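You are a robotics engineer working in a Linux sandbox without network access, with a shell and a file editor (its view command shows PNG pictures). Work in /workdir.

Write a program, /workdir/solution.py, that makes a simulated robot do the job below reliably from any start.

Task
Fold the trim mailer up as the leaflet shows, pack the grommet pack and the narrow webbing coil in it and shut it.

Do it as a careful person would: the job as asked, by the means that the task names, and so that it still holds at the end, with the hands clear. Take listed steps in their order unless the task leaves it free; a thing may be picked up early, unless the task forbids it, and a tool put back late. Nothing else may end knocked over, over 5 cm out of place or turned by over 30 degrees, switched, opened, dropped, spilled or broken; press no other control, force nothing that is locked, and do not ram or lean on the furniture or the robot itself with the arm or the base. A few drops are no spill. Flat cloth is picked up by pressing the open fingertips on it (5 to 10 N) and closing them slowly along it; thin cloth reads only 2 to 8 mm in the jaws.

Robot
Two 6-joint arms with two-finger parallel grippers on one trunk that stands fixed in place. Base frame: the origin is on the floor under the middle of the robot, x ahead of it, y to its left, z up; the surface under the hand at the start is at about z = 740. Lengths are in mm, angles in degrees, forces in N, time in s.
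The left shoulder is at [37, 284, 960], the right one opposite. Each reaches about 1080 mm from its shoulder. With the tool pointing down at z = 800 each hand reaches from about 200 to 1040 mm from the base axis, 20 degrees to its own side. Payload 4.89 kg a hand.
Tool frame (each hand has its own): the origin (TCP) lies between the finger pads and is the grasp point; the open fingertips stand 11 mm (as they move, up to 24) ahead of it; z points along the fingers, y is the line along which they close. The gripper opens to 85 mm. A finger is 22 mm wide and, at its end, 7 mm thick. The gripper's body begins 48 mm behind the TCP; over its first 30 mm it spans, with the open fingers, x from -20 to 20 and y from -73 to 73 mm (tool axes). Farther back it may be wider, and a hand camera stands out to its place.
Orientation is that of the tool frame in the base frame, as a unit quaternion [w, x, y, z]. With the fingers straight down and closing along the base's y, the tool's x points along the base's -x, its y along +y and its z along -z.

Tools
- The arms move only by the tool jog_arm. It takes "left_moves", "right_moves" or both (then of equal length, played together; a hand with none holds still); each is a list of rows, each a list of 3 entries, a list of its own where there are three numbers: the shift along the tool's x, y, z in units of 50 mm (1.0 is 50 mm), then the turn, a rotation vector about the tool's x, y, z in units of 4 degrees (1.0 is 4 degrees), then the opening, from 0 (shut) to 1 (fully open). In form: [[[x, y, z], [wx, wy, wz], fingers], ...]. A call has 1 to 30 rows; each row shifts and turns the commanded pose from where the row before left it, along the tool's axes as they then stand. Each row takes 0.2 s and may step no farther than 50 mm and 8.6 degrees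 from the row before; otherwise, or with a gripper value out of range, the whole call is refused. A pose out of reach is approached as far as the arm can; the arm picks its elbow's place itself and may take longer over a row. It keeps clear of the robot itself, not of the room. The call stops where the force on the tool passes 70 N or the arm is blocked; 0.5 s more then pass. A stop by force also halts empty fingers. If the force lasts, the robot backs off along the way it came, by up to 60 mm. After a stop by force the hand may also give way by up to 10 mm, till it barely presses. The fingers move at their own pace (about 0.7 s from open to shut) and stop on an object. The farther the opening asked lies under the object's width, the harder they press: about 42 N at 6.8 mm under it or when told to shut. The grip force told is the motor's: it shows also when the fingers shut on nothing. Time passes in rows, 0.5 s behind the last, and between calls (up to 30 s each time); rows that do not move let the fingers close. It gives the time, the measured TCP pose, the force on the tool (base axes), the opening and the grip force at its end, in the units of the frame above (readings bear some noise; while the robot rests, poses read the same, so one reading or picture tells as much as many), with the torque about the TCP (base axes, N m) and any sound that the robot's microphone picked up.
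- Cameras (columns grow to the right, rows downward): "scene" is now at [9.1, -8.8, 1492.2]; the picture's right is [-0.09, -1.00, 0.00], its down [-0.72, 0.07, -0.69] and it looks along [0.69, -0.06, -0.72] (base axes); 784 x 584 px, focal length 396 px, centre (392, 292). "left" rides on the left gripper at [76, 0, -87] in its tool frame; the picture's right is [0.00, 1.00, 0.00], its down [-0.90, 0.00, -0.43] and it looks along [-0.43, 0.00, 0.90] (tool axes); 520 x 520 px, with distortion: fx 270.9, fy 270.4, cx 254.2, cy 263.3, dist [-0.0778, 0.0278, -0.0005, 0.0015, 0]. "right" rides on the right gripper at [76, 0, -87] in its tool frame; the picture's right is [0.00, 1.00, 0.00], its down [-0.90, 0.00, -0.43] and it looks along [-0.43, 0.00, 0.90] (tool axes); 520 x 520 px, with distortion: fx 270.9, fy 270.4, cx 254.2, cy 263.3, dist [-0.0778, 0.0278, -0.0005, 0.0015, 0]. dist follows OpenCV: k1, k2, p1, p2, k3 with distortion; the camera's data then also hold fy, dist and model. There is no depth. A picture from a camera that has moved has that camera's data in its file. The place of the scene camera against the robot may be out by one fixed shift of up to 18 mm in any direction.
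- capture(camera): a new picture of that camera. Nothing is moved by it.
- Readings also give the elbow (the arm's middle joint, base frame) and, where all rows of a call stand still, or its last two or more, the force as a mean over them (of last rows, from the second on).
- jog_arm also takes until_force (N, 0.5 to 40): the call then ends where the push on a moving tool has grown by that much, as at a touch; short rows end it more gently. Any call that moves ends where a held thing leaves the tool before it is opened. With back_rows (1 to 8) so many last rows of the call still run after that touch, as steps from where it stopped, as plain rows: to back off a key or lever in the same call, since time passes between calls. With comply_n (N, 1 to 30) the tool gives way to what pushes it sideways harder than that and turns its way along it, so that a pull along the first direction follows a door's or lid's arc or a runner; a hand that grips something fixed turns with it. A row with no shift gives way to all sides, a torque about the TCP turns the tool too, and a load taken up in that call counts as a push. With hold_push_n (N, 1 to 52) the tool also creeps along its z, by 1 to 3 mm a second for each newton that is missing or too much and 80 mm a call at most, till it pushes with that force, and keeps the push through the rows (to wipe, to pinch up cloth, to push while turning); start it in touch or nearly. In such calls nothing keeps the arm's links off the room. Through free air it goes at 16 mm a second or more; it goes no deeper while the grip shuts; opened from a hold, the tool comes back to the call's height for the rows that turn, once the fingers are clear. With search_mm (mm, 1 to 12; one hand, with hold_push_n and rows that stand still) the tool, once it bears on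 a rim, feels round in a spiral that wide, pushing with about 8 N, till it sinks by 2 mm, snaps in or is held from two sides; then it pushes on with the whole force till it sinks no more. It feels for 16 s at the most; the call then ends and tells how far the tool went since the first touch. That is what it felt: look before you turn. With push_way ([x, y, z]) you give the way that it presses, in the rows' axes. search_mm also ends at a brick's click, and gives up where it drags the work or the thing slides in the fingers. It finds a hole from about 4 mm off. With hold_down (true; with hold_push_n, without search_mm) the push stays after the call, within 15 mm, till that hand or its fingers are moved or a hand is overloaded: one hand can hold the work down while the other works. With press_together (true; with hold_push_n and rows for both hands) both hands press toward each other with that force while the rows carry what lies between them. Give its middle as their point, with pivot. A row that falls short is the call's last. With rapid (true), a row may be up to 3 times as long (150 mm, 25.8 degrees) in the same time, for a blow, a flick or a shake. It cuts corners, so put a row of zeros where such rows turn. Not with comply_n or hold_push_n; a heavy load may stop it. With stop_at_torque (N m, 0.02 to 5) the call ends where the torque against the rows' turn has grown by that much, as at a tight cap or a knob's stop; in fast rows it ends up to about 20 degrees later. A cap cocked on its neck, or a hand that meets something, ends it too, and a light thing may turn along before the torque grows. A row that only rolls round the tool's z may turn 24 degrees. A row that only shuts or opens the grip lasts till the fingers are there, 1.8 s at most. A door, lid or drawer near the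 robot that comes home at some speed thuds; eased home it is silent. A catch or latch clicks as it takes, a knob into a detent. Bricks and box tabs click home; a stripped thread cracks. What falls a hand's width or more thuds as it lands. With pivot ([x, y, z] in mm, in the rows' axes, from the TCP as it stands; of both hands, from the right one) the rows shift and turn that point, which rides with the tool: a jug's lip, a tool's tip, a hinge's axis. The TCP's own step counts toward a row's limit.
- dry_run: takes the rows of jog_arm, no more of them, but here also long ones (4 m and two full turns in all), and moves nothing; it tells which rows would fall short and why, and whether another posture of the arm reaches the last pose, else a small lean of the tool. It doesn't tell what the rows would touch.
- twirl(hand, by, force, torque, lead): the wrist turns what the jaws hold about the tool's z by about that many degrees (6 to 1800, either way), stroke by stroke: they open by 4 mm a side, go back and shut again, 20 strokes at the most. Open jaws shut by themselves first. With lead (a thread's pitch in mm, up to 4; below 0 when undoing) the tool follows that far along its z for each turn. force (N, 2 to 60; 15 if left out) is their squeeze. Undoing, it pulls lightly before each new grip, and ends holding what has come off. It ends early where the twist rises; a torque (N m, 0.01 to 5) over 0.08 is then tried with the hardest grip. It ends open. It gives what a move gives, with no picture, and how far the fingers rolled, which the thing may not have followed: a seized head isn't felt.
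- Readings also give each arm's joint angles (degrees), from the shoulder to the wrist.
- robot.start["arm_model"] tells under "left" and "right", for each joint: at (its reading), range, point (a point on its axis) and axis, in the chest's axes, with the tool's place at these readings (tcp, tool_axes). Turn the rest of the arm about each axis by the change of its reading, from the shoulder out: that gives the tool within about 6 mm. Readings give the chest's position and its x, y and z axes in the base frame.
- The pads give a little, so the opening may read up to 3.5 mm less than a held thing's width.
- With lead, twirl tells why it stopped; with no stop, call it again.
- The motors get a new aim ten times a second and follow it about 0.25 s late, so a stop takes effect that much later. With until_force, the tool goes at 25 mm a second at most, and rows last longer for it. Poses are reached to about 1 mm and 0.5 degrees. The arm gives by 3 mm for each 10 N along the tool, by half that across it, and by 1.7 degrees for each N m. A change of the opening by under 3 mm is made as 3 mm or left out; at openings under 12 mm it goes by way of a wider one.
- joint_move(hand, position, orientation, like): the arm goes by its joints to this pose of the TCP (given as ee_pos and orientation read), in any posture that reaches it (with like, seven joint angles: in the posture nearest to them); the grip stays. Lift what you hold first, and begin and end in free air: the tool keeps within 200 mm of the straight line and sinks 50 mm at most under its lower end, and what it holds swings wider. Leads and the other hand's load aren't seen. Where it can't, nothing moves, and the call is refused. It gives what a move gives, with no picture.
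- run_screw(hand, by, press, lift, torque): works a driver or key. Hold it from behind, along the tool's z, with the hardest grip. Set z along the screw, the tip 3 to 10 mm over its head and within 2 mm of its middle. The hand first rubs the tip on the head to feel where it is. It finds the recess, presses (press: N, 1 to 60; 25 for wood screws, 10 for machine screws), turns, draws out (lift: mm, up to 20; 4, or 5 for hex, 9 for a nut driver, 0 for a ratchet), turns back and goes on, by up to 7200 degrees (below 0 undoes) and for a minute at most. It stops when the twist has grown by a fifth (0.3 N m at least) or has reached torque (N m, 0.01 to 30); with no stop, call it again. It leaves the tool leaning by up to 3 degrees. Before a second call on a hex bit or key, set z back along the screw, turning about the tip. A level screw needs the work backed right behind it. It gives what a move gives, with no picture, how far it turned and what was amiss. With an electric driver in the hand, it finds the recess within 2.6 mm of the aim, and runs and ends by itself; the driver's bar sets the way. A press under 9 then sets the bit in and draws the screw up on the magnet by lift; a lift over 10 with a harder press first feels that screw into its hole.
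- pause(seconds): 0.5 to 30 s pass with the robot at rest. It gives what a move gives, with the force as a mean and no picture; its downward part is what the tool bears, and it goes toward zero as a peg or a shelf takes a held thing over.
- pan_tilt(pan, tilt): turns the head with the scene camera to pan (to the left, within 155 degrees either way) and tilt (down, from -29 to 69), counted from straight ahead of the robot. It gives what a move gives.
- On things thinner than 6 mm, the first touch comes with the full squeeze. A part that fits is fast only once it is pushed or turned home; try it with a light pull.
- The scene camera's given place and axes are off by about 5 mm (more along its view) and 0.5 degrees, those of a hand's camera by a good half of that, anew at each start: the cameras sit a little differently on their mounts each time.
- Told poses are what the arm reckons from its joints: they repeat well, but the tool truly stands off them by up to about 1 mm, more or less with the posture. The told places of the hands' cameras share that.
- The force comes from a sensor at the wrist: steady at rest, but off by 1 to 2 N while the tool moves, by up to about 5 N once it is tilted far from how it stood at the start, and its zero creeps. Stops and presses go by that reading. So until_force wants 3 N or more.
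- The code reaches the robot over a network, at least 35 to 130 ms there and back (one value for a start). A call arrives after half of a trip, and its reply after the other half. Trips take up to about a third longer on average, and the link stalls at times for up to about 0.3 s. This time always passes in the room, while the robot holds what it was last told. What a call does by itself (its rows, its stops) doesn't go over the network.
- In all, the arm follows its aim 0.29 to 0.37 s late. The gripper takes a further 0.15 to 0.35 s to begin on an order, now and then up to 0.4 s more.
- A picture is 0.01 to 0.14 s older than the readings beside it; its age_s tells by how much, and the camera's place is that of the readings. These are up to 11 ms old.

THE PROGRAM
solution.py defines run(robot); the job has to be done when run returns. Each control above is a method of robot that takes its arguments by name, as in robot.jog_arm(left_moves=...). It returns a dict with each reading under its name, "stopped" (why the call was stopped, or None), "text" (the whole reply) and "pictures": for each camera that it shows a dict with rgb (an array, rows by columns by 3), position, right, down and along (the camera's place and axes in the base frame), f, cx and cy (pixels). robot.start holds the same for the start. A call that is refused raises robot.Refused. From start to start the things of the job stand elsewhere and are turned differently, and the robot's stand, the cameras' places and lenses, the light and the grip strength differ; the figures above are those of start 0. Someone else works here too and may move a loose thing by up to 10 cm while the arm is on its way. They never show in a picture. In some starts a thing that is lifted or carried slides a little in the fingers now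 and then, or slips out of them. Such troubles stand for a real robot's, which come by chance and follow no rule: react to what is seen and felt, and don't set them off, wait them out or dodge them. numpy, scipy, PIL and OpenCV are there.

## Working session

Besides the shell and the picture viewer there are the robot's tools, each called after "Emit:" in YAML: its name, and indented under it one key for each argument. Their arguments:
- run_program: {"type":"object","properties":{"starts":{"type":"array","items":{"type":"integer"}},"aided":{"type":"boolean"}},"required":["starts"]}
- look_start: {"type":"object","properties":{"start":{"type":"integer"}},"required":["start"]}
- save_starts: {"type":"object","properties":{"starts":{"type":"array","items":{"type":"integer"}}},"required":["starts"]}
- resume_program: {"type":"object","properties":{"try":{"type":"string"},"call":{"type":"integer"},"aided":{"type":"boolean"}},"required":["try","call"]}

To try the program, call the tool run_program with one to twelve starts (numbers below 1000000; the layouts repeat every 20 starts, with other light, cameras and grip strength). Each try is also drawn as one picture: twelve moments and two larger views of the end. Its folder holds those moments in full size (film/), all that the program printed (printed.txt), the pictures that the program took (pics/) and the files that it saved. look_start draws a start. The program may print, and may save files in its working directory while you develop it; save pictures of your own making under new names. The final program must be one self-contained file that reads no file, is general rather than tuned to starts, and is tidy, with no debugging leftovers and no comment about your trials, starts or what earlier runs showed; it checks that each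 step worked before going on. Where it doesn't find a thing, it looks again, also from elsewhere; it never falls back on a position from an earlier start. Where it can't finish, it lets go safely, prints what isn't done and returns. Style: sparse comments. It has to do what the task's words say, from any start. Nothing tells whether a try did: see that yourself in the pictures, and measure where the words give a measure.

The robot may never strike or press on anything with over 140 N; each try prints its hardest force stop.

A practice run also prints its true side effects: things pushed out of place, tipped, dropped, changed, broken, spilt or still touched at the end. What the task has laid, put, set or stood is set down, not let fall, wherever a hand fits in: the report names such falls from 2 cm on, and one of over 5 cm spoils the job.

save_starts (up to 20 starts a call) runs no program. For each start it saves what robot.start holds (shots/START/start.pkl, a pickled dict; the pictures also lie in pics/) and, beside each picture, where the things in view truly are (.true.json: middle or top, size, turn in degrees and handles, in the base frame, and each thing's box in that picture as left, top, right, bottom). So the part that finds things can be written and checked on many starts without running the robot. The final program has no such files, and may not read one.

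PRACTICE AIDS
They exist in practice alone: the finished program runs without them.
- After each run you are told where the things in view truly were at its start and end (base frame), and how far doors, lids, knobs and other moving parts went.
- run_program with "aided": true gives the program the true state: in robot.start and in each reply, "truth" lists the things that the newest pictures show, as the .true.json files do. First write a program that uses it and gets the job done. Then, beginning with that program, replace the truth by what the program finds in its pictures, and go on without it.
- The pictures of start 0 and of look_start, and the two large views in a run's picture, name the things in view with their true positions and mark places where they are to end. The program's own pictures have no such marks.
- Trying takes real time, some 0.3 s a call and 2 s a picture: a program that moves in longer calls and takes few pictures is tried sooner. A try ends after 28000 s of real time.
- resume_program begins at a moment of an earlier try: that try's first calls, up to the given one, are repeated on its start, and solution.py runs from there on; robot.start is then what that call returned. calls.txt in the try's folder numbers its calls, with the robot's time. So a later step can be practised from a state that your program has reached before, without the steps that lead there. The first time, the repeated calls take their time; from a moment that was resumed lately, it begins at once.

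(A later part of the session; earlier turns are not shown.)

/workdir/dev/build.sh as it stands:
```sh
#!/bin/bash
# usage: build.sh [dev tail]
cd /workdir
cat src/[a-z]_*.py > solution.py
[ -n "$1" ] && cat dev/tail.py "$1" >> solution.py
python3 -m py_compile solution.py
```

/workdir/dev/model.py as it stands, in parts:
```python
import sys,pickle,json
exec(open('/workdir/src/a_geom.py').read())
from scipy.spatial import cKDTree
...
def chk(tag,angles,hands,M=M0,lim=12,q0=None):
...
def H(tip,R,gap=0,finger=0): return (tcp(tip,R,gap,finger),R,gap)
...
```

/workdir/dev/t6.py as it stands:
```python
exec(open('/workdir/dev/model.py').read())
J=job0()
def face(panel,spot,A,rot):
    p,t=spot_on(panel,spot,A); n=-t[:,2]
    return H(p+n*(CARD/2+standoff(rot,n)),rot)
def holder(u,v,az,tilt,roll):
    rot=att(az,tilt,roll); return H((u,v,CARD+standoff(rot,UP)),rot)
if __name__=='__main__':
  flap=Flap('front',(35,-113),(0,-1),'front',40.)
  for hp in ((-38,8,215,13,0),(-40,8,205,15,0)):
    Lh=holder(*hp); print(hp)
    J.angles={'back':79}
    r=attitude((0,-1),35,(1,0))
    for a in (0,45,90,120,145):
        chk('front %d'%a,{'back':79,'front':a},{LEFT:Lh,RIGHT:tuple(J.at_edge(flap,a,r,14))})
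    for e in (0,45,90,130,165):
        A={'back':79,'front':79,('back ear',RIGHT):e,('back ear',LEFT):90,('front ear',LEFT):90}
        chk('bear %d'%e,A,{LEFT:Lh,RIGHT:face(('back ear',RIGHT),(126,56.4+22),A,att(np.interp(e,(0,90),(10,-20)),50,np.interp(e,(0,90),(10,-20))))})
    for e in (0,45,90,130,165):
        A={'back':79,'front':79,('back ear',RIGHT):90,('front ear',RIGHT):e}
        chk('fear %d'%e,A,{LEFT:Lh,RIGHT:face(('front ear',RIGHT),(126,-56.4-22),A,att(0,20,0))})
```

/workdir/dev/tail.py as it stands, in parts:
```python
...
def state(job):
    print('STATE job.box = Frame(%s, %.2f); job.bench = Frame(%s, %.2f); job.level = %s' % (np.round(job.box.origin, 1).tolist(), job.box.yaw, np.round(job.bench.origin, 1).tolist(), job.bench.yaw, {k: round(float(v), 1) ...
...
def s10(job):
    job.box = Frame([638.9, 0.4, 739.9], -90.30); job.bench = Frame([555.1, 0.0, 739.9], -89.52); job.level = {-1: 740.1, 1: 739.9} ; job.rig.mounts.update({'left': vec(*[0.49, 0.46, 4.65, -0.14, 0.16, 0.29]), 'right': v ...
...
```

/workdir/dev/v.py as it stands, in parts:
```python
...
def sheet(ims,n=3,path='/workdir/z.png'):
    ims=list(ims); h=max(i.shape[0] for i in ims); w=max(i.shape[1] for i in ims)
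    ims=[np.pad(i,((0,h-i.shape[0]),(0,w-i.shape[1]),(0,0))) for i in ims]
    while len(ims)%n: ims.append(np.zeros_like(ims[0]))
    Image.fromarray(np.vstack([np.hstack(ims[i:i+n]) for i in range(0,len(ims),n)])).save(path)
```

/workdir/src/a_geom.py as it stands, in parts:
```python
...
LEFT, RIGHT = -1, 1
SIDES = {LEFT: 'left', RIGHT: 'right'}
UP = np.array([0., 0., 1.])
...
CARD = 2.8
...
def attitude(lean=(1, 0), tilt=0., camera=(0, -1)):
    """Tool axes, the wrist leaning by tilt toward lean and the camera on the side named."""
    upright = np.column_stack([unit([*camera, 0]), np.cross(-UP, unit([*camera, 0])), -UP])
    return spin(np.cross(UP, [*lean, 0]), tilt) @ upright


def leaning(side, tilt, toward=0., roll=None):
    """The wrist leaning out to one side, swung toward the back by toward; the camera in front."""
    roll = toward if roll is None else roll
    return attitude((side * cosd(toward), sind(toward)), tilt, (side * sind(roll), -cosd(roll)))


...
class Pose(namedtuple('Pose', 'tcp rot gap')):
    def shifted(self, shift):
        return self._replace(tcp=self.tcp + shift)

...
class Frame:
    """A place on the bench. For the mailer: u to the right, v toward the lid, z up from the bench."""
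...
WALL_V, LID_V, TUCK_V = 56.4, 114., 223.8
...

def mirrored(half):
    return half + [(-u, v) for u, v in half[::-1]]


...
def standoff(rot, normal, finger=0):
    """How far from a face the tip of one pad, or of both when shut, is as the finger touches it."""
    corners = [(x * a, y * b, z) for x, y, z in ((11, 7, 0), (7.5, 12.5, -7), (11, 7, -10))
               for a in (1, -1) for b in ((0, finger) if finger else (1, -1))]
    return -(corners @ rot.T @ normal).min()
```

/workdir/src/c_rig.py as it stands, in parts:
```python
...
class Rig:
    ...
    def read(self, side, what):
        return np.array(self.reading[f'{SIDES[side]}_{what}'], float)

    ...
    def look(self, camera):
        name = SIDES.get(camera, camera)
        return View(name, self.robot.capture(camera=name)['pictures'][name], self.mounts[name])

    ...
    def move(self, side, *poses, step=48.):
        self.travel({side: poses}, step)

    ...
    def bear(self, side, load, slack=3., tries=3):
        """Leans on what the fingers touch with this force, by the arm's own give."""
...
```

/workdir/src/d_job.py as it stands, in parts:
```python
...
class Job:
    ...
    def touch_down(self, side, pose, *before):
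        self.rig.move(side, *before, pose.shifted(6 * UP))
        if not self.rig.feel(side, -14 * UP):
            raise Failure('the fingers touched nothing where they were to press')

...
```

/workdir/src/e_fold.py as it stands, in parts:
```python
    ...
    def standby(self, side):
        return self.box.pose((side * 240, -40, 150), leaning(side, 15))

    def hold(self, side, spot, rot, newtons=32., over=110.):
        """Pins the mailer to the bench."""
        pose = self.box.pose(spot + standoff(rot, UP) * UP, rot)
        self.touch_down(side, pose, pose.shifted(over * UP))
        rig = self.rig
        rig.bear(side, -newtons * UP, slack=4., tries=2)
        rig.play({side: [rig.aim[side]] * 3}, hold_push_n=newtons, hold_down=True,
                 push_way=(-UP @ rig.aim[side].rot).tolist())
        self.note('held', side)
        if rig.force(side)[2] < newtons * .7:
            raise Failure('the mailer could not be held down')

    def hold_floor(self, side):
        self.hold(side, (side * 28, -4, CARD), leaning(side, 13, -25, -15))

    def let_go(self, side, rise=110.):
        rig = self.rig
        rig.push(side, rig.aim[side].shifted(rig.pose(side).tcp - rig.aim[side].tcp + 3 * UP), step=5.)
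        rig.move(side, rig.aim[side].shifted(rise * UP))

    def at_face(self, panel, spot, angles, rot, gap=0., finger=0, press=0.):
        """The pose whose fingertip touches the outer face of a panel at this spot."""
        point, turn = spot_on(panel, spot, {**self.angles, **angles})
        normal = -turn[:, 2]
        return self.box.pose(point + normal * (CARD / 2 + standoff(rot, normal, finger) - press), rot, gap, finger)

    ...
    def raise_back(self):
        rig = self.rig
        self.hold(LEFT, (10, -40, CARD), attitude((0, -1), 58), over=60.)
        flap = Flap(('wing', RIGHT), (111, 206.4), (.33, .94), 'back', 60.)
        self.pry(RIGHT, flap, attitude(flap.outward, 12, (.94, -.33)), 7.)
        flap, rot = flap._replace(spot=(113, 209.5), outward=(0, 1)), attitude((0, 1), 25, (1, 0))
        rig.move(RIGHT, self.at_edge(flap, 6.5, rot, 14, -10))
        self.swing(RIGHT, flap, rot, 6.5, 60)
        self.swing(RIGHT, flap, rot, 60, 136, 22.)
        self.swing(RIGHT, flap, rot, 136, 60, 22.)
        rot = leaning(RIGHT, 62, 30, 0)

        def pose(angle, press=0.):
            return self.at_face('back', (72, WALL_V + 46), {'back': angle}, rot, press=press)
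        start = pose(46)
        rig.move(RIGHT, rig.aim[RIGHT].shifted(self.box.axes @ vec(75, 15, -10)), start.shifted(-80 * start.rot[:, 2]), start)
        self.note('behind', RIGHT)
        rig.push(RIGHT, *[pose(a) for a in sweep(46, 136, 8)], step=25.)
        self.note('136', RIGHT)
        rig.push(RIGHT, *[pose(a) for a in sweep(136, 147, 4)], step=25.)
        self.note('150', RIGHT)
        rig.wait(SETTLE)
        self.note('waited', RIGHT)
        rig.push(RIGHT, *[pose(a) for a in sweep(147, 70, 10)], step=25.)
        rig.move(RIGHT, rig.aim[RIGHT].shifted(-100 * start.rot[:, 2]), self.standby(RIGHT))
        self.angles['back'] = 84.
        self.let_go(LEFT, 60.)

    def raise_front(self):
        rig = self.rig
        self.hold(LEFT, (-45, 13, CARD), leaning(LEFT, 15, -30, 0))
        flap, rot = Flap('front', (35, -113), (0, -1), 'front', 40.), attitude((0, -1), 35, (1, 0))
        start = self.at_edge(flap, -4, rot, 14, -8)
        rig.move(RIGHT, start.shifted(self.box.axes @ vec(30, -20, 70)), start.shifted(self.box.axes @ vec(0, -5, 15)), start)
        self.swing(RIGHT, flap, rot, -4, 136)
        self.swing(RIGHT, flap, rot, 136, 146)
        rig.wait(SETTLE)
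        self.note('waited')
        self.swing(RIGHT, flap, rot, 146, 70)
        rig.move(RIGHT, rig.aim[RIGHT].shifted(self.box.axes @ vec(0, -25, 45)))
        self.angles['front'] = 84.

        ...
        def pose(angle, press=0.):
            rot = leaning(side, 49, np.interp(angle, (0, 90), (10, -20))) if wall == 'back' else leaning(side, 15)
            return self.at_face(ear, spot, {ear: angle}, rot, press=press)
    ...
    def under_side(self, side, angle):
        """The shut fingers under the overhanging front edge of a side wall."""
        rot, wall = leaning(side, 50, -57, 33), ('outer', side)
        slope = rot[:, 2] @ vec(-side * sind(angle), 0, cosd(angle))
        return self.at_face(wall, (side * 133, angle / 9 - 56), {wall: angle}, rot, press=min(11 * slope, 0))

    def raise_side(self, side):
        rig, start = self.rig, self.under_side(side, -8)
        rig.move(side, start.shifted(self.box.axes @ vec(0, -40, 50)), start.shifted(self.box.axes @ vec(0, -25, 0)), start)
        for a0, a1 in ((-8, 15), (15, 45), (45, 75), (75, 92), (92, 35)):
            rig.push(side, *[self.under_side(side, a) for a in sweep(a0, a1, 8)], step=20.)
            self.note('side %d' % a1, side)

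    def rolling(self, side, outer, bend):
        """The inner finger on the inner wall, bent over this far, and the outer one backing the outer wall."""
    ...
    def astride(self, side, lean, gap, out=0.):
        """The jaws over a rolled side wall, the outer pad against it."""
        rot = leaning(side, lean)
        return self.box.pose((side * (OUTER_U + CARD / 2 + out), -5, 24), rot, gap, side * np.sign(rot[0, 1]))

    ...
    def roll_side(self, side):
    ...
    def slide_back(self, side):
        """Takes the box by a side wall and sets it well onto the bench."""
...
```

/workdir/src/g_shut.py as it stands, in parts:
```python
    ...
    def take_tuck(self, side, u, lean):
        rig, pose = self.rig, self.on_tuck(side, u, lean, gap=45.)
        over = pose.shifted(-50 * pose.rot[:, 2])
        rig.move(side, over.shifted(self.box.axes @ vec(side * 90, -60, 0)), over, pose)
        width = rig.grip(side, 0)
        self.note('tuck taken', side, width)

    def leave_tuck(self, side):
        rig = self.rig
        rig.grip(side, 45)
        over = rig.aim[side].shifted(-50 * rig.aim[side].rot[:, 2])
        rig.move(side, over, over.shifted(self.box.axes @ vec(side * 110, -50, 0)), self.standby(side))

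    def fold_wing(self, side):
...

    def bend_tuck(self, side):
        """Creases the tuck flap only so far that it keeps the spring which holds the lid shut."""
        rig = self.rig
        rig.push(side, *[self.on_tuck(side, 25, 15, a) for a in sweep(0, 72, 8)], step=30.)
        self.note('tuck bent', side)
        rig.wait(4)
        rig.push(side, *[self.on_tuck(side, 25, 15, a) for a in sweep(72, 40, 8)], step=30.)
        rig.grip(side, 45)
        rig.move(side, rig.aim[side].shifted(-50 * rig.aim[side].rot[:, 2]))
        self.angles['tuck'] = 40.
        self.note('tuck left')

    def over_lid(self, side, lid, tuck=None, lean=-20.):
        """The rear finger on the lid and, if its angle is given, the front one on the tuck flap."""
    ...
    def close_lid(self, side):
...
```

```bash
cd /workdir; cat > dev/t10.py <<'E'
exec(open('/workdir/dev/t6.py').read().split("if __name__")[0])
M=Frame([590,0,740],-90)
side=LEFT
rot=leaning(-side,26,-40,42); Rh=H((-side*4,11,CARD+standoff(rot,UP)),rot)
A={'back':84,'front':84,('back ear',RIGHT):90,('front ear',RIGHT):90}; J.angles=A
for wall in ('back','front'):
  for e in (0,90,130,160):
    ear=(wall+' ear',side); spot = side * 129, (WALL_V + 12) * (1 if wall == 'back' else -1)
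    r=leaning(side, 49, np.interp(e, (0, 90), (10, -20))) if wall == 'back' else leaning(side, 15)
    chk('%s ear %d'%(wall,e),{**A,ear:e},{-side:Rh,side:tuple(J.at_face(ear,spot,{ear:e},r))},M,lim=14)
  A[ear]=90
for a in (55,94):
    r=attitude((side*.5,-1),30); chk('front %d'%a,{**A,'front':a},{-side:Rh,side:tuple(J.at_face('front',(side*55,-WALL_V-42),{'front':a},r))},M,lim=14)
for a in (62,94):
    r=leaning(side,62,30,0); chk('back %d'%a,{**A,'back':a},{-side:Rh,side:tuple(J.at_face('back',(side*72,WALL_V+42),{'back':a},r))},M,lim=14)
for a in (-8,45,92): chk('side %d'%a,{**A,('outer',side):a},{-side:Rh,side:tuple(J.under_side(side,a))},M,lim=14)
for b in (0,80,120,150):
    top=min(.8*b,94); B={**A,('outer',side):90,('top',side):top,('inner',side):b-top}; p=J.rolling(side,90,b)
    chk('roll %d g%.0f'%(b,p.gap),B,{-side:Rh,side:tuple(p)},M,lim=14)
chk('in',B,{-side:Rh,side:tuple(J.astride(side,-3,23,1.2))},M,lim=14)
E
python3 dev/t10.py
```

```text
back ear 0 R[base:padL -0] low linkL 35 q[21, 111, 174, 78, -18] | L[back earL:padL 0, outerL:padR 5] low couplerR 19 q[-4, 99, 128, 43, -20] | hands 128 arms 207
back ear 90 R[base:padL -0] low linkL 35 q[21, 111, 174, 78, -18] | L[base:padR 11, back earL:padL -0, outerL:padR 9] low couplerR 25 q[0, 123, 186, 45, 29] | hands 85 arms 150
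back ear 130 R[base:padL -0] low linkL 35 q[21, 111, 174, 78, -18] | L[base:padR 9, back earL:padL 0, outerL:backingR 11] low couplerR 24 q[3, 121, 188, 46, 33] | hands 57 arms 123
back ear 160 R[base:padL -0] low linkL 35 q[21, 111, 174, 78, -18] | L[base:padR 8, back:padL 12, back earL:padL 0, wingL:block 13] low couplerR 23 q[5, 118, 188, 47, 35] | hands 44 arms 110
front ear 0 R[base:padL -0] low linkL 35 q[21, 111, 174, 78, -18] | L[front earL:padR -1, outerL:padR 8] low followerR 46 q[11, 122, 152, 75, 11] | hands 74 arms 129
front ear 90 R[base:padL -0] low linkL 35 q[21, 111, 174, 78, -18] | L[front earL:backingL 0, back earL:padL 14, outerL:padR 13] low followerR 52 q[12, 112, 147, 75, 13] | hands 51 arms 96
front ear 130 R[base:padL -0] low linkL 35 q[21, 111, 174, 78, -18] | L[base:padR 13, front earL:padL 0, back earL:linkR 12] low followerR 52 q[15, 110, 147, 76, 16] | hands 28 arms 70
front ear 160 R[base:padL -0] low linkL 35 q[21, 111, 174, 78, -18] | L[base:padR 11, front:linkR 9, front earL:padL 0] low followerR 50 q[17, 111, 148, 76, 18] | hands 8 arms 53
front 55 R[base:padL -0, front earR:camera 13] low linkL 35 q[21, 111, 174, 78, -18] | L[front:padL -1] low linkR 51 q[26, 132, 193, 90, 26] | hands 50 arms 95
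front 94 R[base:padL -0, front:couplerR 10] low linkL 35 q[21, 111, 174, 78, -18] | L[front:padR 0] low linkR 68 q[25, 129, 188, 89, 25] | hands 31 arms 79
back 62 R[base:padL -0] low linkL 35 q[21, 111, 174, 78, -18] | L[back:padL 0, lid:padL 3, back earL:padL 4, wingL:linkL -1] low couplerR 20 q[1, 72, 85, 40, -20] | hands 96 arms 188
back 94 R[base:padL -0, lid:couplerL 11] low linkL 35 q[21, 111, 174, 78, -18] | L[back:padR 0, lid:padL 6, back earL:backingR 6, wingL:padL 9] low couplerR 32 q[1, 76, 86, 40, -20] | hands 87 arms 174
side -8 R[base:padL -0] low linkL 35 q[21, 111, 174, 78, -18] | L[outerL:padR 2, topL:backingR 7, innerL:backingR 12] low camera -26 q[8, 137, 242, 71, -16] | hands 133 arms 178
side 45 R[base:padL -0] low linkL 35 q[21, 111, 174, 78, -18] | L[outerL:padL 1, topL:padL 6, innerL:linkR 7] low camera 20 q[7, 140, 236, 71, -17] | hands 118 arms 172
side 92 R[base:padL -0] low linkL 35 q[21, 111, 174, 78, -18] | L[front:backingL 6, front earL:backingL 2, outerL:backingL 0, topL:backingL 5, innerL:padL 10] low camera 44 q[12, 138, 229, 74, -14] | hands 83 arms 141
roll 0 g56 R[base:padL -0] low linkL 35 q[21, 111, 174, 78, -18] | L[innerL:backingL -0] low couplerR 91 q[1, 116, 142, 55, 2] | hands 82 arms 164
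roll 80 g53 R[base:padL -0] low linkL 35 q[21, 111, 174, 78, -18] | L[front earL:padR 3, back earL:padR 4, outerL:padR -0, topL:padR 11, innerL:padL -0] low couplerR 60 q[7, 114, 150, 55, 8] | hands 33 arms 108
roll 120 g44 R[base:padL -0] low linkL 35 q[21, 111, 174, 78, -18] | L[front earL:padR 3, back earL:padR 4, outerL:padR -0, topL:padR 13, innerL:padL -0] low couplerR 56 q[12, 110, 147, 68, 13] | hands 34 arms 86
roll 150 g28 R[base:padL -0] low linkL 35 q[21, 111, 174, 78, -18] | L[front earL:padR 4, back earL:padR 4, outerL:padR 0, topL:padR 2, innerL:padL 0] low followerR 64 q[19, 103, 138, 87, 19] | hands 13 arms 54
in R[base:padL -0] low linkL 35 q[21, 111, 174, 78, -18] | L[front earL:padR 3, back earL:padR 5, outerL:padR -1, topL:padR -0, innerL:padL -1] low followerL 61 q[21, 101, 134, 93, 21] | hands 15 arms 44
```

```bash
cd /workdir; python3 - <<'E'
import re
s=open('src/e_fold.py').read()
s=s.replace("self.hold(side, (side * 28, -4, CARD), leaning(side, 13, -25, -15))","self.hold(side, (side * 4, 11, CARD), leaning(side, 26, -40, 42))")
s=s.replace("if wall == 'back' else leaning(side, 15)\n","if wall == 'back' else leaning(side, 21)\n")
open('src/e_fold.py','w').write(s)
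E
cat > dev/e1.py <<'E'

@guarded
def run(job, rig):
    s10(job)
    job.box = Frame([592.6, .6, 739.9], -88.9)
    job.angles = {'back':88,'front':88,**{(w+' ear',s):90 for w in('front','back') for s in SIDES},**{(n,LEFT):90 for n in('outer','top','inner')}}
    rig.move(LEFT, job.standby(LEFT))
    job.let_go(RIGHT); rig.move(RIGHT, job.standby(RIGHT)); job.note('free')
    rig.look(LEFT); rig.look(RIGHT); rig.look('scene')
    job.hold_floor(LEFT)
    job.raise_side(RIGHT); job.roll_side(RIGHT)
    rig.move(RIGHT, job.standby(RIGHT))
    job.let_go(LEFT); rig.move(LEFT, job.standby(LEFT)); job.note('free')
    job.slide_back(RIGHT)
    rig.look(LEFT); rig.look(RIGHT); rig.look('scene')
    state(job)
E
dev/build.sh dev/e1.py
```

```text
(no output)
```

Emit:
resume_program:
  try: "025_start10"
  call: 141
  aided: true

```text
start 10: the program ran to its end; ended at 334 s after 48 calls; force stops 0; side effects: none; picture: runs/026_start10/film.png
truly, at the start (base frame, mm): trim mailer middle [726.0, 7.0, 741.0], turned -100.0 degrees; grommet pack middle [918.0, -275.0, 748.0], turned -109.0 degrees; trim mailer inside top [730.0, 6.0, 743.0], turned -100.0 degrees; narrow webbing coil middle [861.0, 225.0, 748.0], turned -125.0 degrees; trim mailer left inner wall middle [757.0, 191.0, 741.0], turned to 0.0 degrees (shut 90.0, open 0.0); trim mailer left wall top middle [752.0, 159.0, 741.0], turned to 0.0 degrees (shut 90.0, open 0.0); trim mailer left front ear middle [662.0, 134.0, 741.0], turned to -0.0 degrees (shut 90.0, open 0.0); trim mailer left outer wall middle [746.0, 128.0, 741.0], turned to -0.0 degrees (shut 90.0, open 0.0); trim mailer left back ear middle [828.0, 106.0, 741.0], turned to 0.0 degrees (shut 90.0, open 0.0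); trim mailer right inner wall middle [695.0, -177.0, 741.0], turned to 0.0 degrees (shut 90.0, open 0.0); trim mailer front wall middle [642.0, 21.0, 741.0], turned to 0.0 degrees (shut 90.0, open 0.0); trim mailer right wall top middle [700.0, -146.0, 741.0], turned to 0.0 degrees (shut 90.0, open 0.0); trim mailer right outer wall middle [705.0, -114.0, 741.0], turned to -0.0 degrees (shut 90.0, open 0.0); trim mailer left lid wing middle [911.0, 80.0, 741.0], turned to 0.0 degrees (shut 90.0, open 0.0); trim mailer right front ear middle [624.0, -92.0, 741.0], turned to -0.0 degrees (shut 90.0, open 0.0); trim mailer back wall middle [810.0, -8.0, 741.0], turned to -0.0 degrees (shut 90.0, open 0.0)
truly, at the end (base frame, mm): trim mailer middle [651.0, 2.0, 741.0], turned -89.0 degrees; grommet pack middle [918.0, -275.0, 748.0], turned -109.0 degrees; trim mailer inside top [655.0, 2.0, 743.0], turned -89.0 degrees; narrow webbing coil middle [861.0, 225.0, 748.0], turned -125.0 degrees; trim mailer right lid wing middle [711.0, -100.0, 855.0], turned to 1.1 degrees (shut 90.0, open 0.0); trim mailer right wall top middle [653.0, -88.0, 799.0], turned to 92.0 degrees (shut 90.0, open 0.0); trim mailer right outer wall middle [653.0, -92.0, 771.0], turned to 89.5 degrees (shut 90.0, open 0.0); trim mailer left wall top middle [649.0, 92.0, 800.0], turned to 89.4 degrees (shut 90.0, open 0.0); trim mailer right inner wall middle [653.0, -85.0, 771.0], turned to 87.3 degrees (shut 90.0, open 0.0); trim mailer left lid wing middle [706.0, 106.0, 855.0], turned to 0.1 degrees (shut 90.0, open 0.0); trim mailer left outer wall middle [649.0, 95.0, 771.0], turned to 89.5 degrees (shut 90.0, open 0.0); trim mailer left inner wall middle [649.0, 88.0, 771.0], turned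 to 89.9 degrees (shut 90.0, open 0.0); trim mailer left back ear middle [681.0, 93.0, 769.0], turned to 89.5 degrees (shut 90.0, open 0.0); trim mailer tuck flap middle [709.0, 3.0, 935.0], turned to -0.0 degrees (shut 90.0, open 0.0); trim mailer lid middle [709.0, 3.0, 854.0], turned to 0.3 degrees (shut 90.0, open 0.0); trim mailer front wall middle [594.0, 1.0, 770.0], turned to 89.4 degrees (shut 90.0, open 0.0)
truly, parts that move: trim mailer left inner wall turns from 90 (shut) to 0 (open) degrees: 0 at the start, 0 to 105 on the way, 89.9 at the end; trim mailer left wall top turns from 90 (shut) to 0 (open) degrees: 0 at the start, 0 to 90.7 on the way, 89.4 at the end; trim mailer left front ear turns from 90 (shut) to 0 (open) degrees: -0 at the start, -0 to 89.8 on the way, 89.5 at the end; trim mailer left outer wall turns from 90 (shut) to 0 (open) degrees: -0 at the start, -0 to 90.3 on the way, 89.5 at the end; trim mailer left back ear turns from 90 (shut) to 0 (open) degrees: 0 at the start, 0 to 89.8 on the way, 89.5 at the end; trim mailer right inner wall turns from 90 (shut) to 0 (open) degrees: 0 at the start, 0 to 108.8 on the way, 87.3 at the end; trim mailer front wall turns from 90 (shut) to 0 (open) degrees: 0 at the start, 0 to 89.4 on the way, 89.4 at the end; trim mailer right wall top turns from 90 (shut) to 0 (open) degrees: 0 at the start, 0 to 99.4 on the way, 92 at the end
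270.9 free | LBe=90 LFe=90 Li=90 Lo=90 Lt=90 RBe=87 RFe=92 | 593,1 y-89 | L(-1,-0,-0) R(0,0,0)   
278.8 held | B=88 F=88 LBe=90 LFe=90 Li=90 Lo=90 Lt=90 RBe=87 RFe=92 | 593,1 y-89 | L(-5,-4,31) R(0,0,0) [-3.9 11.2  7.1]  
282.8 side 15 | B=88 F=88 LBe=90 LFe=90 Li=90 Lo=90 Lt=90 RFe=92 Ro=9 | 593,0 y-89 | L(-4,-4,30) R(-1,-2,-2) [137.5 -54.2 -11.7]  
284.4 side 45 | B=88 F=88 LBe=90 LFe=90 Li=90 Lo=90 Lt=90 RFe=92 Ro=41 | 593,0 y-89 | L(-2,-4,32) R(1,-1,-2) [134.7 -50.7  16.1]  
285.9 side 75 | B=88 F=88 LBe=90 LFe=90 Li=90 Lo=90 Lt=90 RFe=92 Ro=74 | 594,0 y-89 | L(-2,-4,32) R(2,0,-2) [117.1 -47.8  35.5]  
287.2 side 92 | B=88 F=88 LBe=90 LFe=90 Li=90 Lo=90 Lt=90 RBe=90 RFe=92 Ro=90 | 594,0 y-89 | L(-2,-4,32) R(2,0,-1) [104.  -45.7  40.3]  
289.5 side 35 | B=88 F=88 LBe=90 LFe=90 Li=90 Lo=90 Lt=90 RFe=92 Ro=42 | 594,0 y-89 | L(-2,-3,32) R(-0,0,0) [137.  -51.7   7.7]  
297.8 roll 100 | B=88 F=88 LBe=90 LFe=90 Li=90 Lo=90 Lt=90 RBe=90 RFe=92 Ri=12 Ro=90 Rt=84 | 594,0 y-89 | L(-2,-1,32) R(-0,1,2) [72.4 -5.9 40.4]  
301.2 roll 150 | B=88 F=88 LBe=90 LFe=90 Li=90 Lo=90 Lt=90 RBe=90 RFe=91 Ri=48 Ro=90 Rt=99 | 594,0 y-89 | L(-2,-1,32) R(-0,-4,2) [81.1 -5.5 27.3]  
303.9 pinch 1 20.4 | B=88 F=88 LBe=90 LFe=90 Li=90 Lo=90 Lt=90 RBe=92 RFe=92 Ri=74 Ro=90 Rt=88 | 594,0 y-89 | L(-2,-1,32) R(4,-3,7) [85.3 -5.1 25.7]  
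305.8 pinch 4 16.4 | B=88 F=88 LBe=90 LFe=90 Li=90 Lo=90 Lt=90 RBe=90 RFe=92 Ri=92 Ro=90 Rt=76 | 594,0 y-89 | L(-3,-2,32) R(8,-1,6) [86.9 -5.  26.3]  
307.6 pinch 7 10.4 | B=88 F=88 LBe=90 LFe=90 Li=90 Lo=90 Lt=90 RBe=90 RFe=90 Ri=109 Ro=90 Rt=70 | 594,0 y-89 | L(-2,-1,32) R(9,-1,5) [89.8 -5.  26.5]  
307.6 pinch 0 10.4 | B=88 F=88 LBe=90 LFe=90 Li=90 Lo=90 Lt=90 RBe=90 RFe=90 Ri=109 Ro=90 Rt=70 | 594,0 y-89 | L(-2,-1,32) R(9,-1,5) [89.8 -5.  26.5]  
317.4 seated 2 | B=89 F=89 LBe=90 Li=90 Lo=90 Lt=89 RBe=90 RFe=90 Ri=86 Ro=90 Rt=94 | 594,0 y-89 | L(-1,-0,31) R(-0,-2,28) [87.  -4.9 59.8]  
326.2 free | LBe=90 LFe=90 Li=90 Lo=90 Lt=89 RBe=90 RFe=90 Ri=86 Ro=90 Rt=93 | 594,0 y-89 | L(0,0,0) R(-0,0,-0)   
334.2 slid | LBe=90 LFe=90 Li=90 Lo=90 Lt=89 RBe=90 RFe=90 Ri=87 Ro=90 Rt=92 | 651,2 y-89 | L(-0,0,0) R(0,0,0)   
STATE job.box = Frame([650.1, 1.1, 739.9], -88.90); job.bench = Frame([555.1, 0.0, 739.9], -89.52); job.level = {-1: 740.1, 1: 739.9} ; job.rig.mounts.update({'left': vec(*[0.49, 0.46, 4.65, -0.14, 0.16, 0.29]), 'right': vec(*[1.42, -1.44, 2.16, -0.2, -0.14, -0.12])})
```

```bash
cd /workdir; ls runs/026_start10/pics; tail -5 runs/026_start10/calls.txt; python3 -c "
exec(open('dev/v.py').read())
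ims=[np.array(Image.open(p).convert('RGB')) for p in sorted(glob.glob('runs/026_start10/pics/*.png'))]
ims=[i if i.shape[1]==520 else i[40:560,132:652] for i in ims]
sheet(ims,3)"
```

```text
183_left.json
183_left.png
184_right.json
184_right.png
185_scene.json
185_scene.png
228_left.json
228_left.png
229_right.json
229_right.png
230_scene.json
230_scene.png
185 332.3 s jog_arm
186 334.2 s jog_arm
187 334.3 s capture
188 334.3 s capture
189 334.4 s capture
```

View /workdir/z.png

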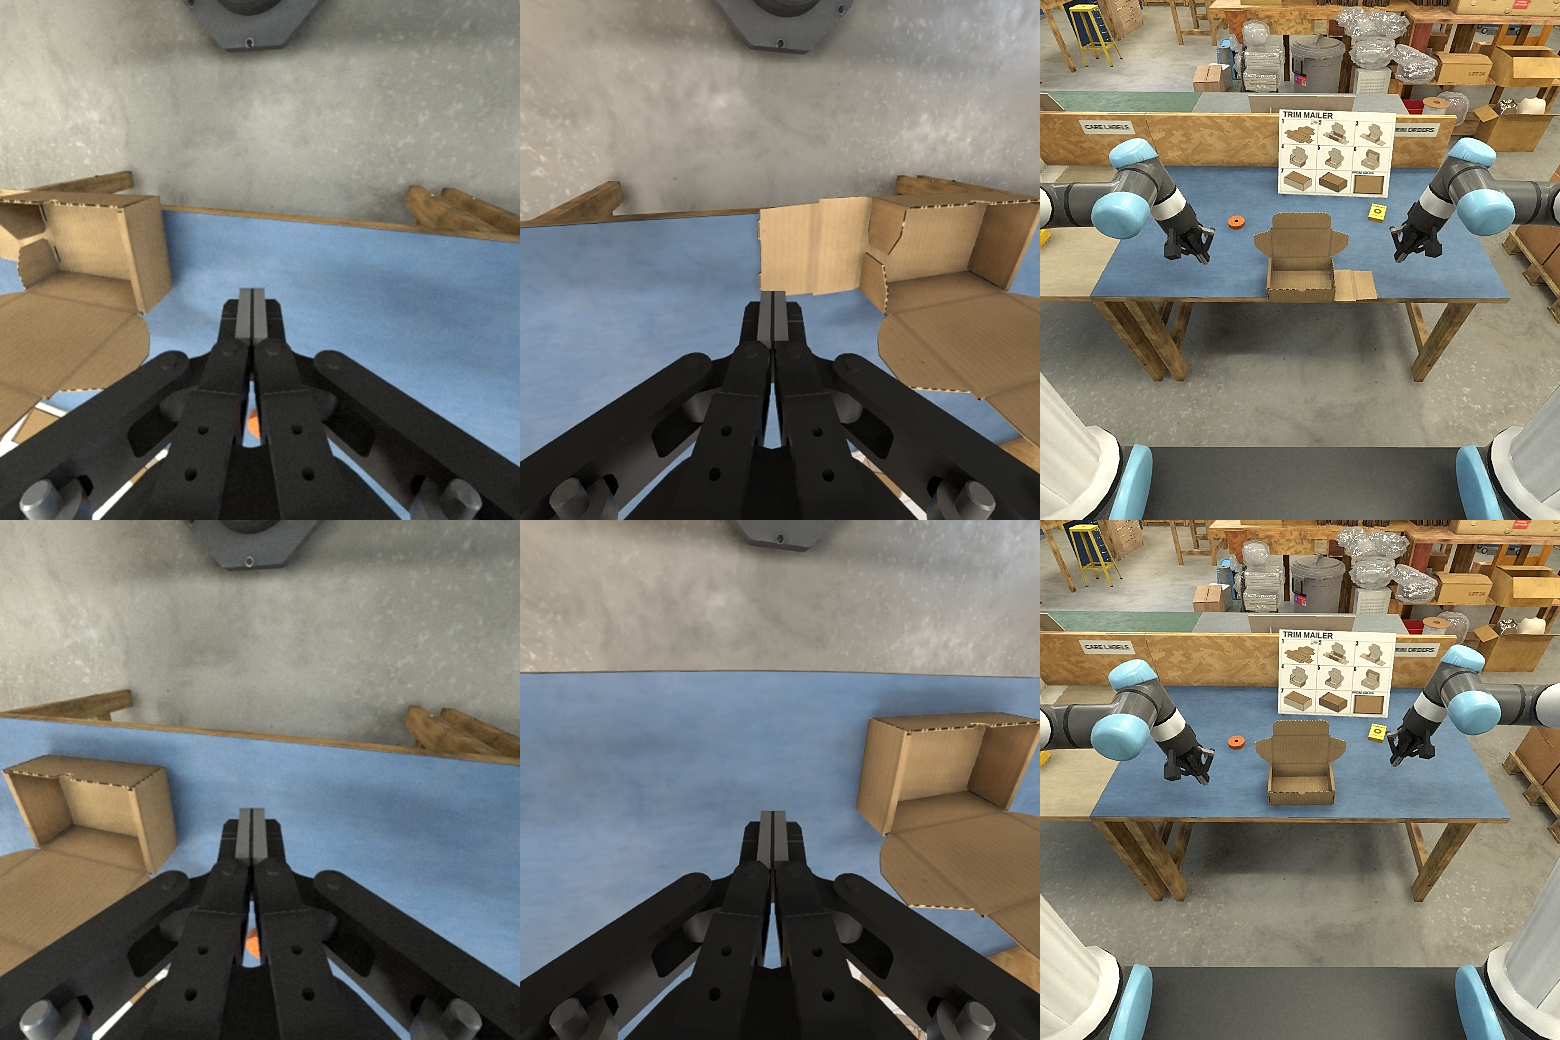

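```bash
cd /workdir; cat > dev/e1.py <<'E'

@guarded
def run(job, rig):
    s10(job)
    job.box = Frame([651, 2., 739.9], -89.)
    job.angles = {'back':89,'front':89,**{(w+' ear',s):90 for w in('front','back') for s in SIDES},**{(n,s):90 for n in('outer','top','inner') for s in SIDES}}
    job.take_tuck(RIGHT, 25, 15)
    job.fold_wing(LEFT)
    job.leave_tuck(RIGHT); job.note('left')
    job.take_tuck(LEFT, 25, 15)
    job.fold_wing(RIGHT)
    rig.look(RIGHT); rig.look('scene')
    job.hold(RIGHT, (92, -10, 60.7), leaning(RIGHT, 40), 20., 50.)
    job.bend_tuck(LEFT)
    rig.look('scene')
E
dev/build.sh dev/e1.py
```

```text
(no output)
```

Emit:
resume_program:
  try: "026_start10"
  call: 189
  aided: true

```text
start 10: the program ran to its end; ended at 398 s after 31 calls; force stops 0; side effects: none; picture: runs/027_start10/film.png
truly, at the start (base frame, mm): trim mailer middle [726.0, 7.0, 741.0], turned -100.0 degrees; grommet pack middle [918.0, -275.0, 748.0], turned -109.0 degrees; trim mailer inside top [730.0, 6.0, 743.0], turned -100.0 degrees; narrow webbing coil middle [861.0, 225.0, 748.0], turned -125.0 degrees; trim mailer left inner wall middle [757.0, 191.0, 741.0], turned to 0.0 degrees (shut 90.0, open 0.0); trim mailer left wall top middle [752.0, 159.0, 741.0], turned to 0.0 degrees (shut 90.0, open 0.0); trim mailer left front ear middle [662.0, 134.0, 741.0], turned to -0.0 degrees (shut 90.0, open 0.0); trim mailer left outer wall middle [746.0, 128.0, 741.0], turned to -0.0 degrees (shut 90.0, open 0.0); trim mailer left back ear middle [828.0, 106.0, 741.0], turned to 0.0 degrees (shut 90.0, open 0.0); trim mailer right inner wall middle [695.0, -177.0, 741.0], turned to 0.0 degrees (shut 90.0, open 0.0); trim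 mailer front wall middle [642.0, 21.0, 741.0], turned to 0.0 degrees (shut 90.0, open 0.0); trim mailer right wall top middle [700.0, -146.0, 741.0], turned to 0.0 degrees (shut 90.0, open 0.0); trim mailer right outer wall middle [705.0, -114.0, 741.0], turned to -0.0 degrees (shut 90.0, open 0.0); trim mailer left lid wing middle [911.0, 80.0, 741.0], turned to 0.0 degrees (shut 90.0, open 0.0); trim mailer right front ear middle [624.0, -92.0, 741.0], turned to -0.0 degrees (shut 90.0, open 0.0); trim mailer back wall middle [810.0, -8.0, 741.0], turned to -0.0 degrees (shut 90.0, open 0.0)
truly, at the end (base frame, mm): trim mailer middle [660.0, 9.0, 741.0], turned -90.0 degrees; grommet pack middle [918.0, -275.0, 748.0], turned -109.0 degrees; trim mailer inside top [664.0, 9.0, 743.0], turned -90.0 degrees; narrow webbing coil middle [861.0, 225.0, 748.0], turned -125.0 degrees; trim mailer right outer wall middle [660.0, -84.0, 771.0], turned to 89.5 degrees (shut 90.0, open 0.0); trim mailer right front ear middle [628.0, -81.0, 769.0], turned to 89.5 degrees (shut 90.0, open 0.0); trim mailer right wall top middle [660.0, -81.0, 799.0], turned to 91.5 degrees (shut 90.0, open 0.0); trim mailer right inner wall middle [660.0, -77.0, 771.0], turned to 87.8 degrees (shut 90.0, open 0.0); trim mailer tuck flap middle [700.0, 9.0, 930.0], turned to 35.5 degrees (shut 90.0, open 0.0); trim mailer right lid wing middle [694.0, -73.0, 855.0], turned to 89.3 degrees (shut 90.0, open 0.0); trim mailer front wall middle [603.0, 10.0, 770.0], turned to 89.5 degrees (shut 90.0, open 0.0); trim mailer left lid wing middle [695.0, 91.0, 855.0], turned to 90.5 degrees (shut 90.0, open 0.0); trim mailer back wall middle [717.0, 9.0, 771.0], turned to 89.6 degrees (shut 90.0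, open 0.0); trim mailer lid middle [716.0, 9.0, 854.0], turned to 1.6 degrees (shut 90.0, open 0.0); trim mailer left wall top middle [661.0, 99.0, 800.0], turned to 89.4 degrees (shut 90.0, open 0.0); trim mailer left inner wall middle [661.0, 96.0, 771.0], turned to 89.9 degrees (shut 90.0, open 0.0)
truly, parts that move: trim mailer left inner wall turns from 90 (shut) to 0 (open) degrees: 0 at the start, 0 to 89.9 on the way, 89.9 at the end; trim mailer left wall top turns from 90 (shut) to 0 (open) degrees: 0 at the start, 0 to 89.6 on the way, 89.4 at the end; trim mailer left front ear turns from 90 (shut) to 0 (open) degrees: -0 at the start, -0 to 89.5 on the way, 89.5 at the end; trim mailer left outer wall turns from 90 (shut) to 0 (open) degrees: -0 at the start, -0 to 89.5 on the way, 89.5 at the end; trim mailer left back ear turns from 90 (shut) to 0 (open) degrees: 0 at the start, 0 to 89.5 on the way, 89.5 at the end; trim mailer right inner wall turns from 90 (shut) to 0 (open) degrees: 0 at the start, 0 to 108.8 on the way, 87.8 at the end; trim mailer front wall turns from 90 (shut) to 0 (open) degrees: 0 at the start, 0 to 89.5 on the way, 89.5 at the end; trim mailer right wall top turns from 90 (shut) to 0 (open) degrees: 0 at the start, 0 to 99.4 on the way, 91.5 at the end
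340.2 tuck taken 2.8 | B=89 F=89 Lt=89 RBe=90 RFe=90 Ri=87 Ro=90 Rt=92 | 651,2 y-89 | L(-1,0,-1) R(0,-0,0) [ 24.7  59.1 183.9]  
345.6 wing 90 | B=89 F=89 LBe=90 LFe=90 Li=90 Llidwg=85 Lo=90 Lt=89 Rt=92 tuck=3 | 642,0 y-88 t2 | L(-1,2,0) R(1,-1,-0) [-91.5  21.5 127.7]  
347.4 wing 162 | B=89 F=89 LBe=90 LFe=90 Li=90 Llidwg=159 Lo=90 Lt=89 Rt=92 | 652,1 y-89 | L(-0,0,1) R(2,1,0) [-50.7  35.7 127.4]  
354.4 wing left | B=90 LFe=90 Llidwg=91 Lt=89 RBe=90 RFe=90 Ri=87 Ro=90 Rt=92 | 652,2 y-89 | L(0,0,0) R(-0,-0,-1)   
359.8 left | LBe=90 LFe=90 Li=90 Llidwg=91 Lo=90 Lt=89 RBe=90 RFe=90 Ri=87 Ro=90 Rt=92 | 652,2 y-89 | L(1,-0,0) R(0,0,0)   
365.4 tuck taken 2.8 | B=90 F=89 LBe=90 LFe=90 Li=90 Llidwg=91 Lo=90 Lt=89 Rt=92 | 652,2 y-89 | L(-0,-0,0) R(0,-0,-0) [-25.   60.4 183.6]  
369.9 wing 90 | B=90 F=90 Llidwg=91 Lt=89 RBe=90 RFe=90 Ri=87 Rlidwg=85 Ro=90 Rt=92 tuck=3 | 642,4 y-90 t3 | L(-2,-2,1) R(2,1,0) [ 91.9  21.5 128.2]  
371.6 wing 162 | B=90 F=90 Llidwg=91 Lt=89 RBe=90 RFe=90 Ri=87 Rlidwg=156 Ro=90 Rt=92 | 652,3 y-89 | L(-1,1,1) R(2,-2,0) [ 51.2  34.6 127.4]  
378.6 wing left | B=90 F=90 LBe=90 LFe=90 Li=90 Llidwg=91 Lo=90 Lt=89 Rlidwg=89 Rt=92 | 652,2 y-89 | L(0,-0,0) R(0,0,0)   
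385.9 held | B=90 F=90 LBe=90 Llidwg=91 Lt=89 RFe=90 Ri=87 Rlidwg=89 Ro=90 Rt=92 | 653,6 y-90 t1 | L(-3,1,2) R(7,-4,14) [ 94.1 -10.7  48.7]  
388.7 tuck bent | B=90 F=90 Li=90 Llidwg=91 Lt=89 RFe=90 Ri=88 Rlidwg=89 Ro=90 Rt=92 tuck=66 | 660,7 y-90 t1 | L(-5,1,5) R(6,0,4) [-27.   53.8 176.9]  
398.2 tuck left | B=90 F=90 Li=90 Llidwg=90 Lt=89 lid=2 RFe=90 Ri=88 Rlidwg=89 Ro=90 Rt=92 tuck=36 | 660,9 y-90 | L(0,0,0) R(-0,1,0)
```

```bash
cd /workdir; python3 - <<'E'
s=open('src/e_fold.py').read()
old=s[s.index("    def hold(self, side, spot"):s.index("        rig = self.rig\n        rig.bear(side, -newtons * UP, slack=4.")]
new='''    def on_floor(self, u, v, rot):
        return self.box.pose((u, v, CARD + standoff(rot, UP)), rot)

    def hold(self, side, pose, newtons=32., over=110.):
        """Pins the mailer to the bench."""
        self.touch_down(side, pose, pose.shifted(over * UP))
'''
s=s.replace(old,new)
s=s.replace("self.hold(side, (side * 4, 11, CARD), leaning(side, 26, -40, 42))","self.hold(side, self.on_floor(side * 4, 11, leaning(side, 26, -40, 42)))")
s=s.replace("self.hold(LEFT, (10, -40, CARD), attitude((0, -1), 58), over=60.)","self.hold(LEFT, self.on_floor(10, -40, attitude((0, -1), 58)), over=60.)")
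s=s.replace("self.hold(LEFT, (-45, 13, CARD), leaning(LEFT, 15, -30, 0))","self.hold(LEFT, self.on_floor(-45, 13, leaning(LEFT, 15, -30, 0)))")
open('src/e_fold.py','w').write(s)
s=open('src/g_shut.py').read()
s=s.replace('''    def bend_tuck(self, side):''','''    def hold_rim(self, side):
        """Pins the box by the top of a side wall, under one pad that stays out of the wing's way."""
        rot = leaning(side, 58)
        self.hold(side, self.box.pose((side * 91, 8, RIM_Z), rot, 26., -side * np.sign(rot[0, 1])), 17., 40.)

    def bend_tuck(self, side):''')
open('src/g_shut.py','w').write(s)
s=open('src/a_geom.py').read()
s=s.replace("def mirrored(half):","RIM_Z = 60.7\n\n\ndef mirrored(half):").replace("81.9\n\n\nRIM_Z","81.9\nRIM_Z")
open('src/a_geom.py','w').write(s)
E
grep -n "RIM_Z" -B3 -A3 src/a_geom.py; grep -n "" runs/027_start10/calls.txt | sed -n '205,222p'
cat > dev/t11.py <<'E'
exec(open('/workdir/dev/t6.py').read().split("if __name__")[0])
A={'back':89,'front':89,**{(w+' ear',s):90 for w in('front','back') for s in SIDES},**{(n,s):90 for n in('outer','top','inner','wing') for s in SIDES}}; J.angles=A
M=Frame([650,0,740],-90); ims=[]; side=RIGHT
rot = leaning(side, 58); Rh=tuple(J.box.pose((side * 91, 8, RIM_Z), rot, 26., -side * np.sign(rot[0, 1])))
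for l,t in ((0,None),(52,None),(57,114),(72,112),(90,20)):
    p=J.over_lid(LEFT,l,t); hs={LEFT:tuple(p),RIGHT:Rh}; B={**A,'lid':l,'tuck':(t or 40) if l<73 else 100 if l<85 else 90}
    chk('lid %d %s g%.0f'%(l,t,p.gap),B,hs,M)
E
python3 dev/t11.py
```

```text
101-# The die cut: each panel's parent, a point and the way of its crease, and its outline.
102-WALL_V, LID_V, TUCK_V = 56.4, 114., 223.8
103-OUTER_U, TOP_U, INNER_U, END_U, EAR_U, WING_U = 93.4, 151.3, 158.1, 212., 89.9, 81.9
104:RIM_Z = 60.7
105-
106-
107-def mirrored(half):
205:205 375.2 s pause
206:206 376.9 s jog_arm
207:207 378.6 s jog_arm
208:208 378.6 s capture
209:209 378.7 s capture
210:210 380.4 s jog_arm
211:211 382.5 s jog_arm
212:212 383.6 s jog_arm
213:213 384.5 s jog_arm
214:214 385.9 s jog_arm
215:215 388.7 s jog_arm
216:216 393.2 s pause
217:217 394.7 s jog_arm
218:218 397.1 s jog_arm
219:219 398.2 s jog_arm
220:220 398.2 s capture
lid 0 None g75 L[lid:padR -0, tuck:padR 8] low followerR 175 q[21, 49, 81, 83, -70] | R[back earR:padR 10, outerR:padR 1, topR:padR -0, innerR:padR 3] low couplerL 37 q[-4, 106, 143, 32, -7] | hands 114 arms 174
lid 52 None g75 L[lid:padR -0, tuck:padL 10] low followerR 145 q[23, 68, 92, 82, -68] | R[back earR:padR 10, outerR:padR 1, topR:padR -0, innerR:padR 3, wingR:padR 4] low couplerL 37 q[-4, 106, 143, 32, -7] | hands 87 arms 151
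lid 57 114 g27 L[lid:padR -0, tuck:padL -0] low followerL 138 q[28, 92, 135, 95, -63] | R[lid:backingR 12, back earR:padR 10, outerR:padR 1, topR:padR -0, innerR:padR 3, wingR:padR 4] low couplerL 37 q[-4, 106, 143, 32, -7] | hands 86 arms 154
lid 72 112 g28 L[lid:padR -0, tuck:padL -0] low followerL 105 q[31, 103, 159, 103, -62] | R[lid:padR 6, back earR:padR 10, outerR:padR 1, topR:padR -0, innerR:padR 3, wingR:padR 4] low couplerL 37 q[-4, 106, 143, 32, -7] | hands 81 arms 153
lid 90 20 g45 L[lid:padR 0] low followerL 93 q[28, 95, 137, 93, -62] | R[lid:padR 7, back earR:padR 10, outerR:padR 1, topR:padR -0, innerR:padR 3, wingR:padR 7] low couplerL 37 q[-4, 106, 143, 32, -7] | hands 78 arms 141
```

```bash
cd /workdir; cat >> dev/tail.py <<'E'
BOXED = {'back':89,'front':89,**{(w+' ear',s):90 for w in('front','back') for s in SIDES},**{(n,s):90 for n in('outer','top','inner') for s in SIDES}}
E
cat > dev/e1.py <<'E'

@guarded
def run(job, rig):
    s10(job)
    job.box = Frame([652, 2., 739.9], -89.)
    job.angles = {**BOXED, ('wing', LEFT): 90, ('wing', RIGHT): 90}
    rig.aim[LEFT] = rig.aim[LEFT]._replace(gap=0.)
    job.hold_rim(RIGHT)
    job.bend_tuck(LEFT)
    rig.look('scene')
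    job.close_lid(LEFT)
    rig.look('scene'); rig.look(LEFT); rig.look(RIGHT)
E
dev/build.sh dev/e1.py
```

```text
(no output)
```

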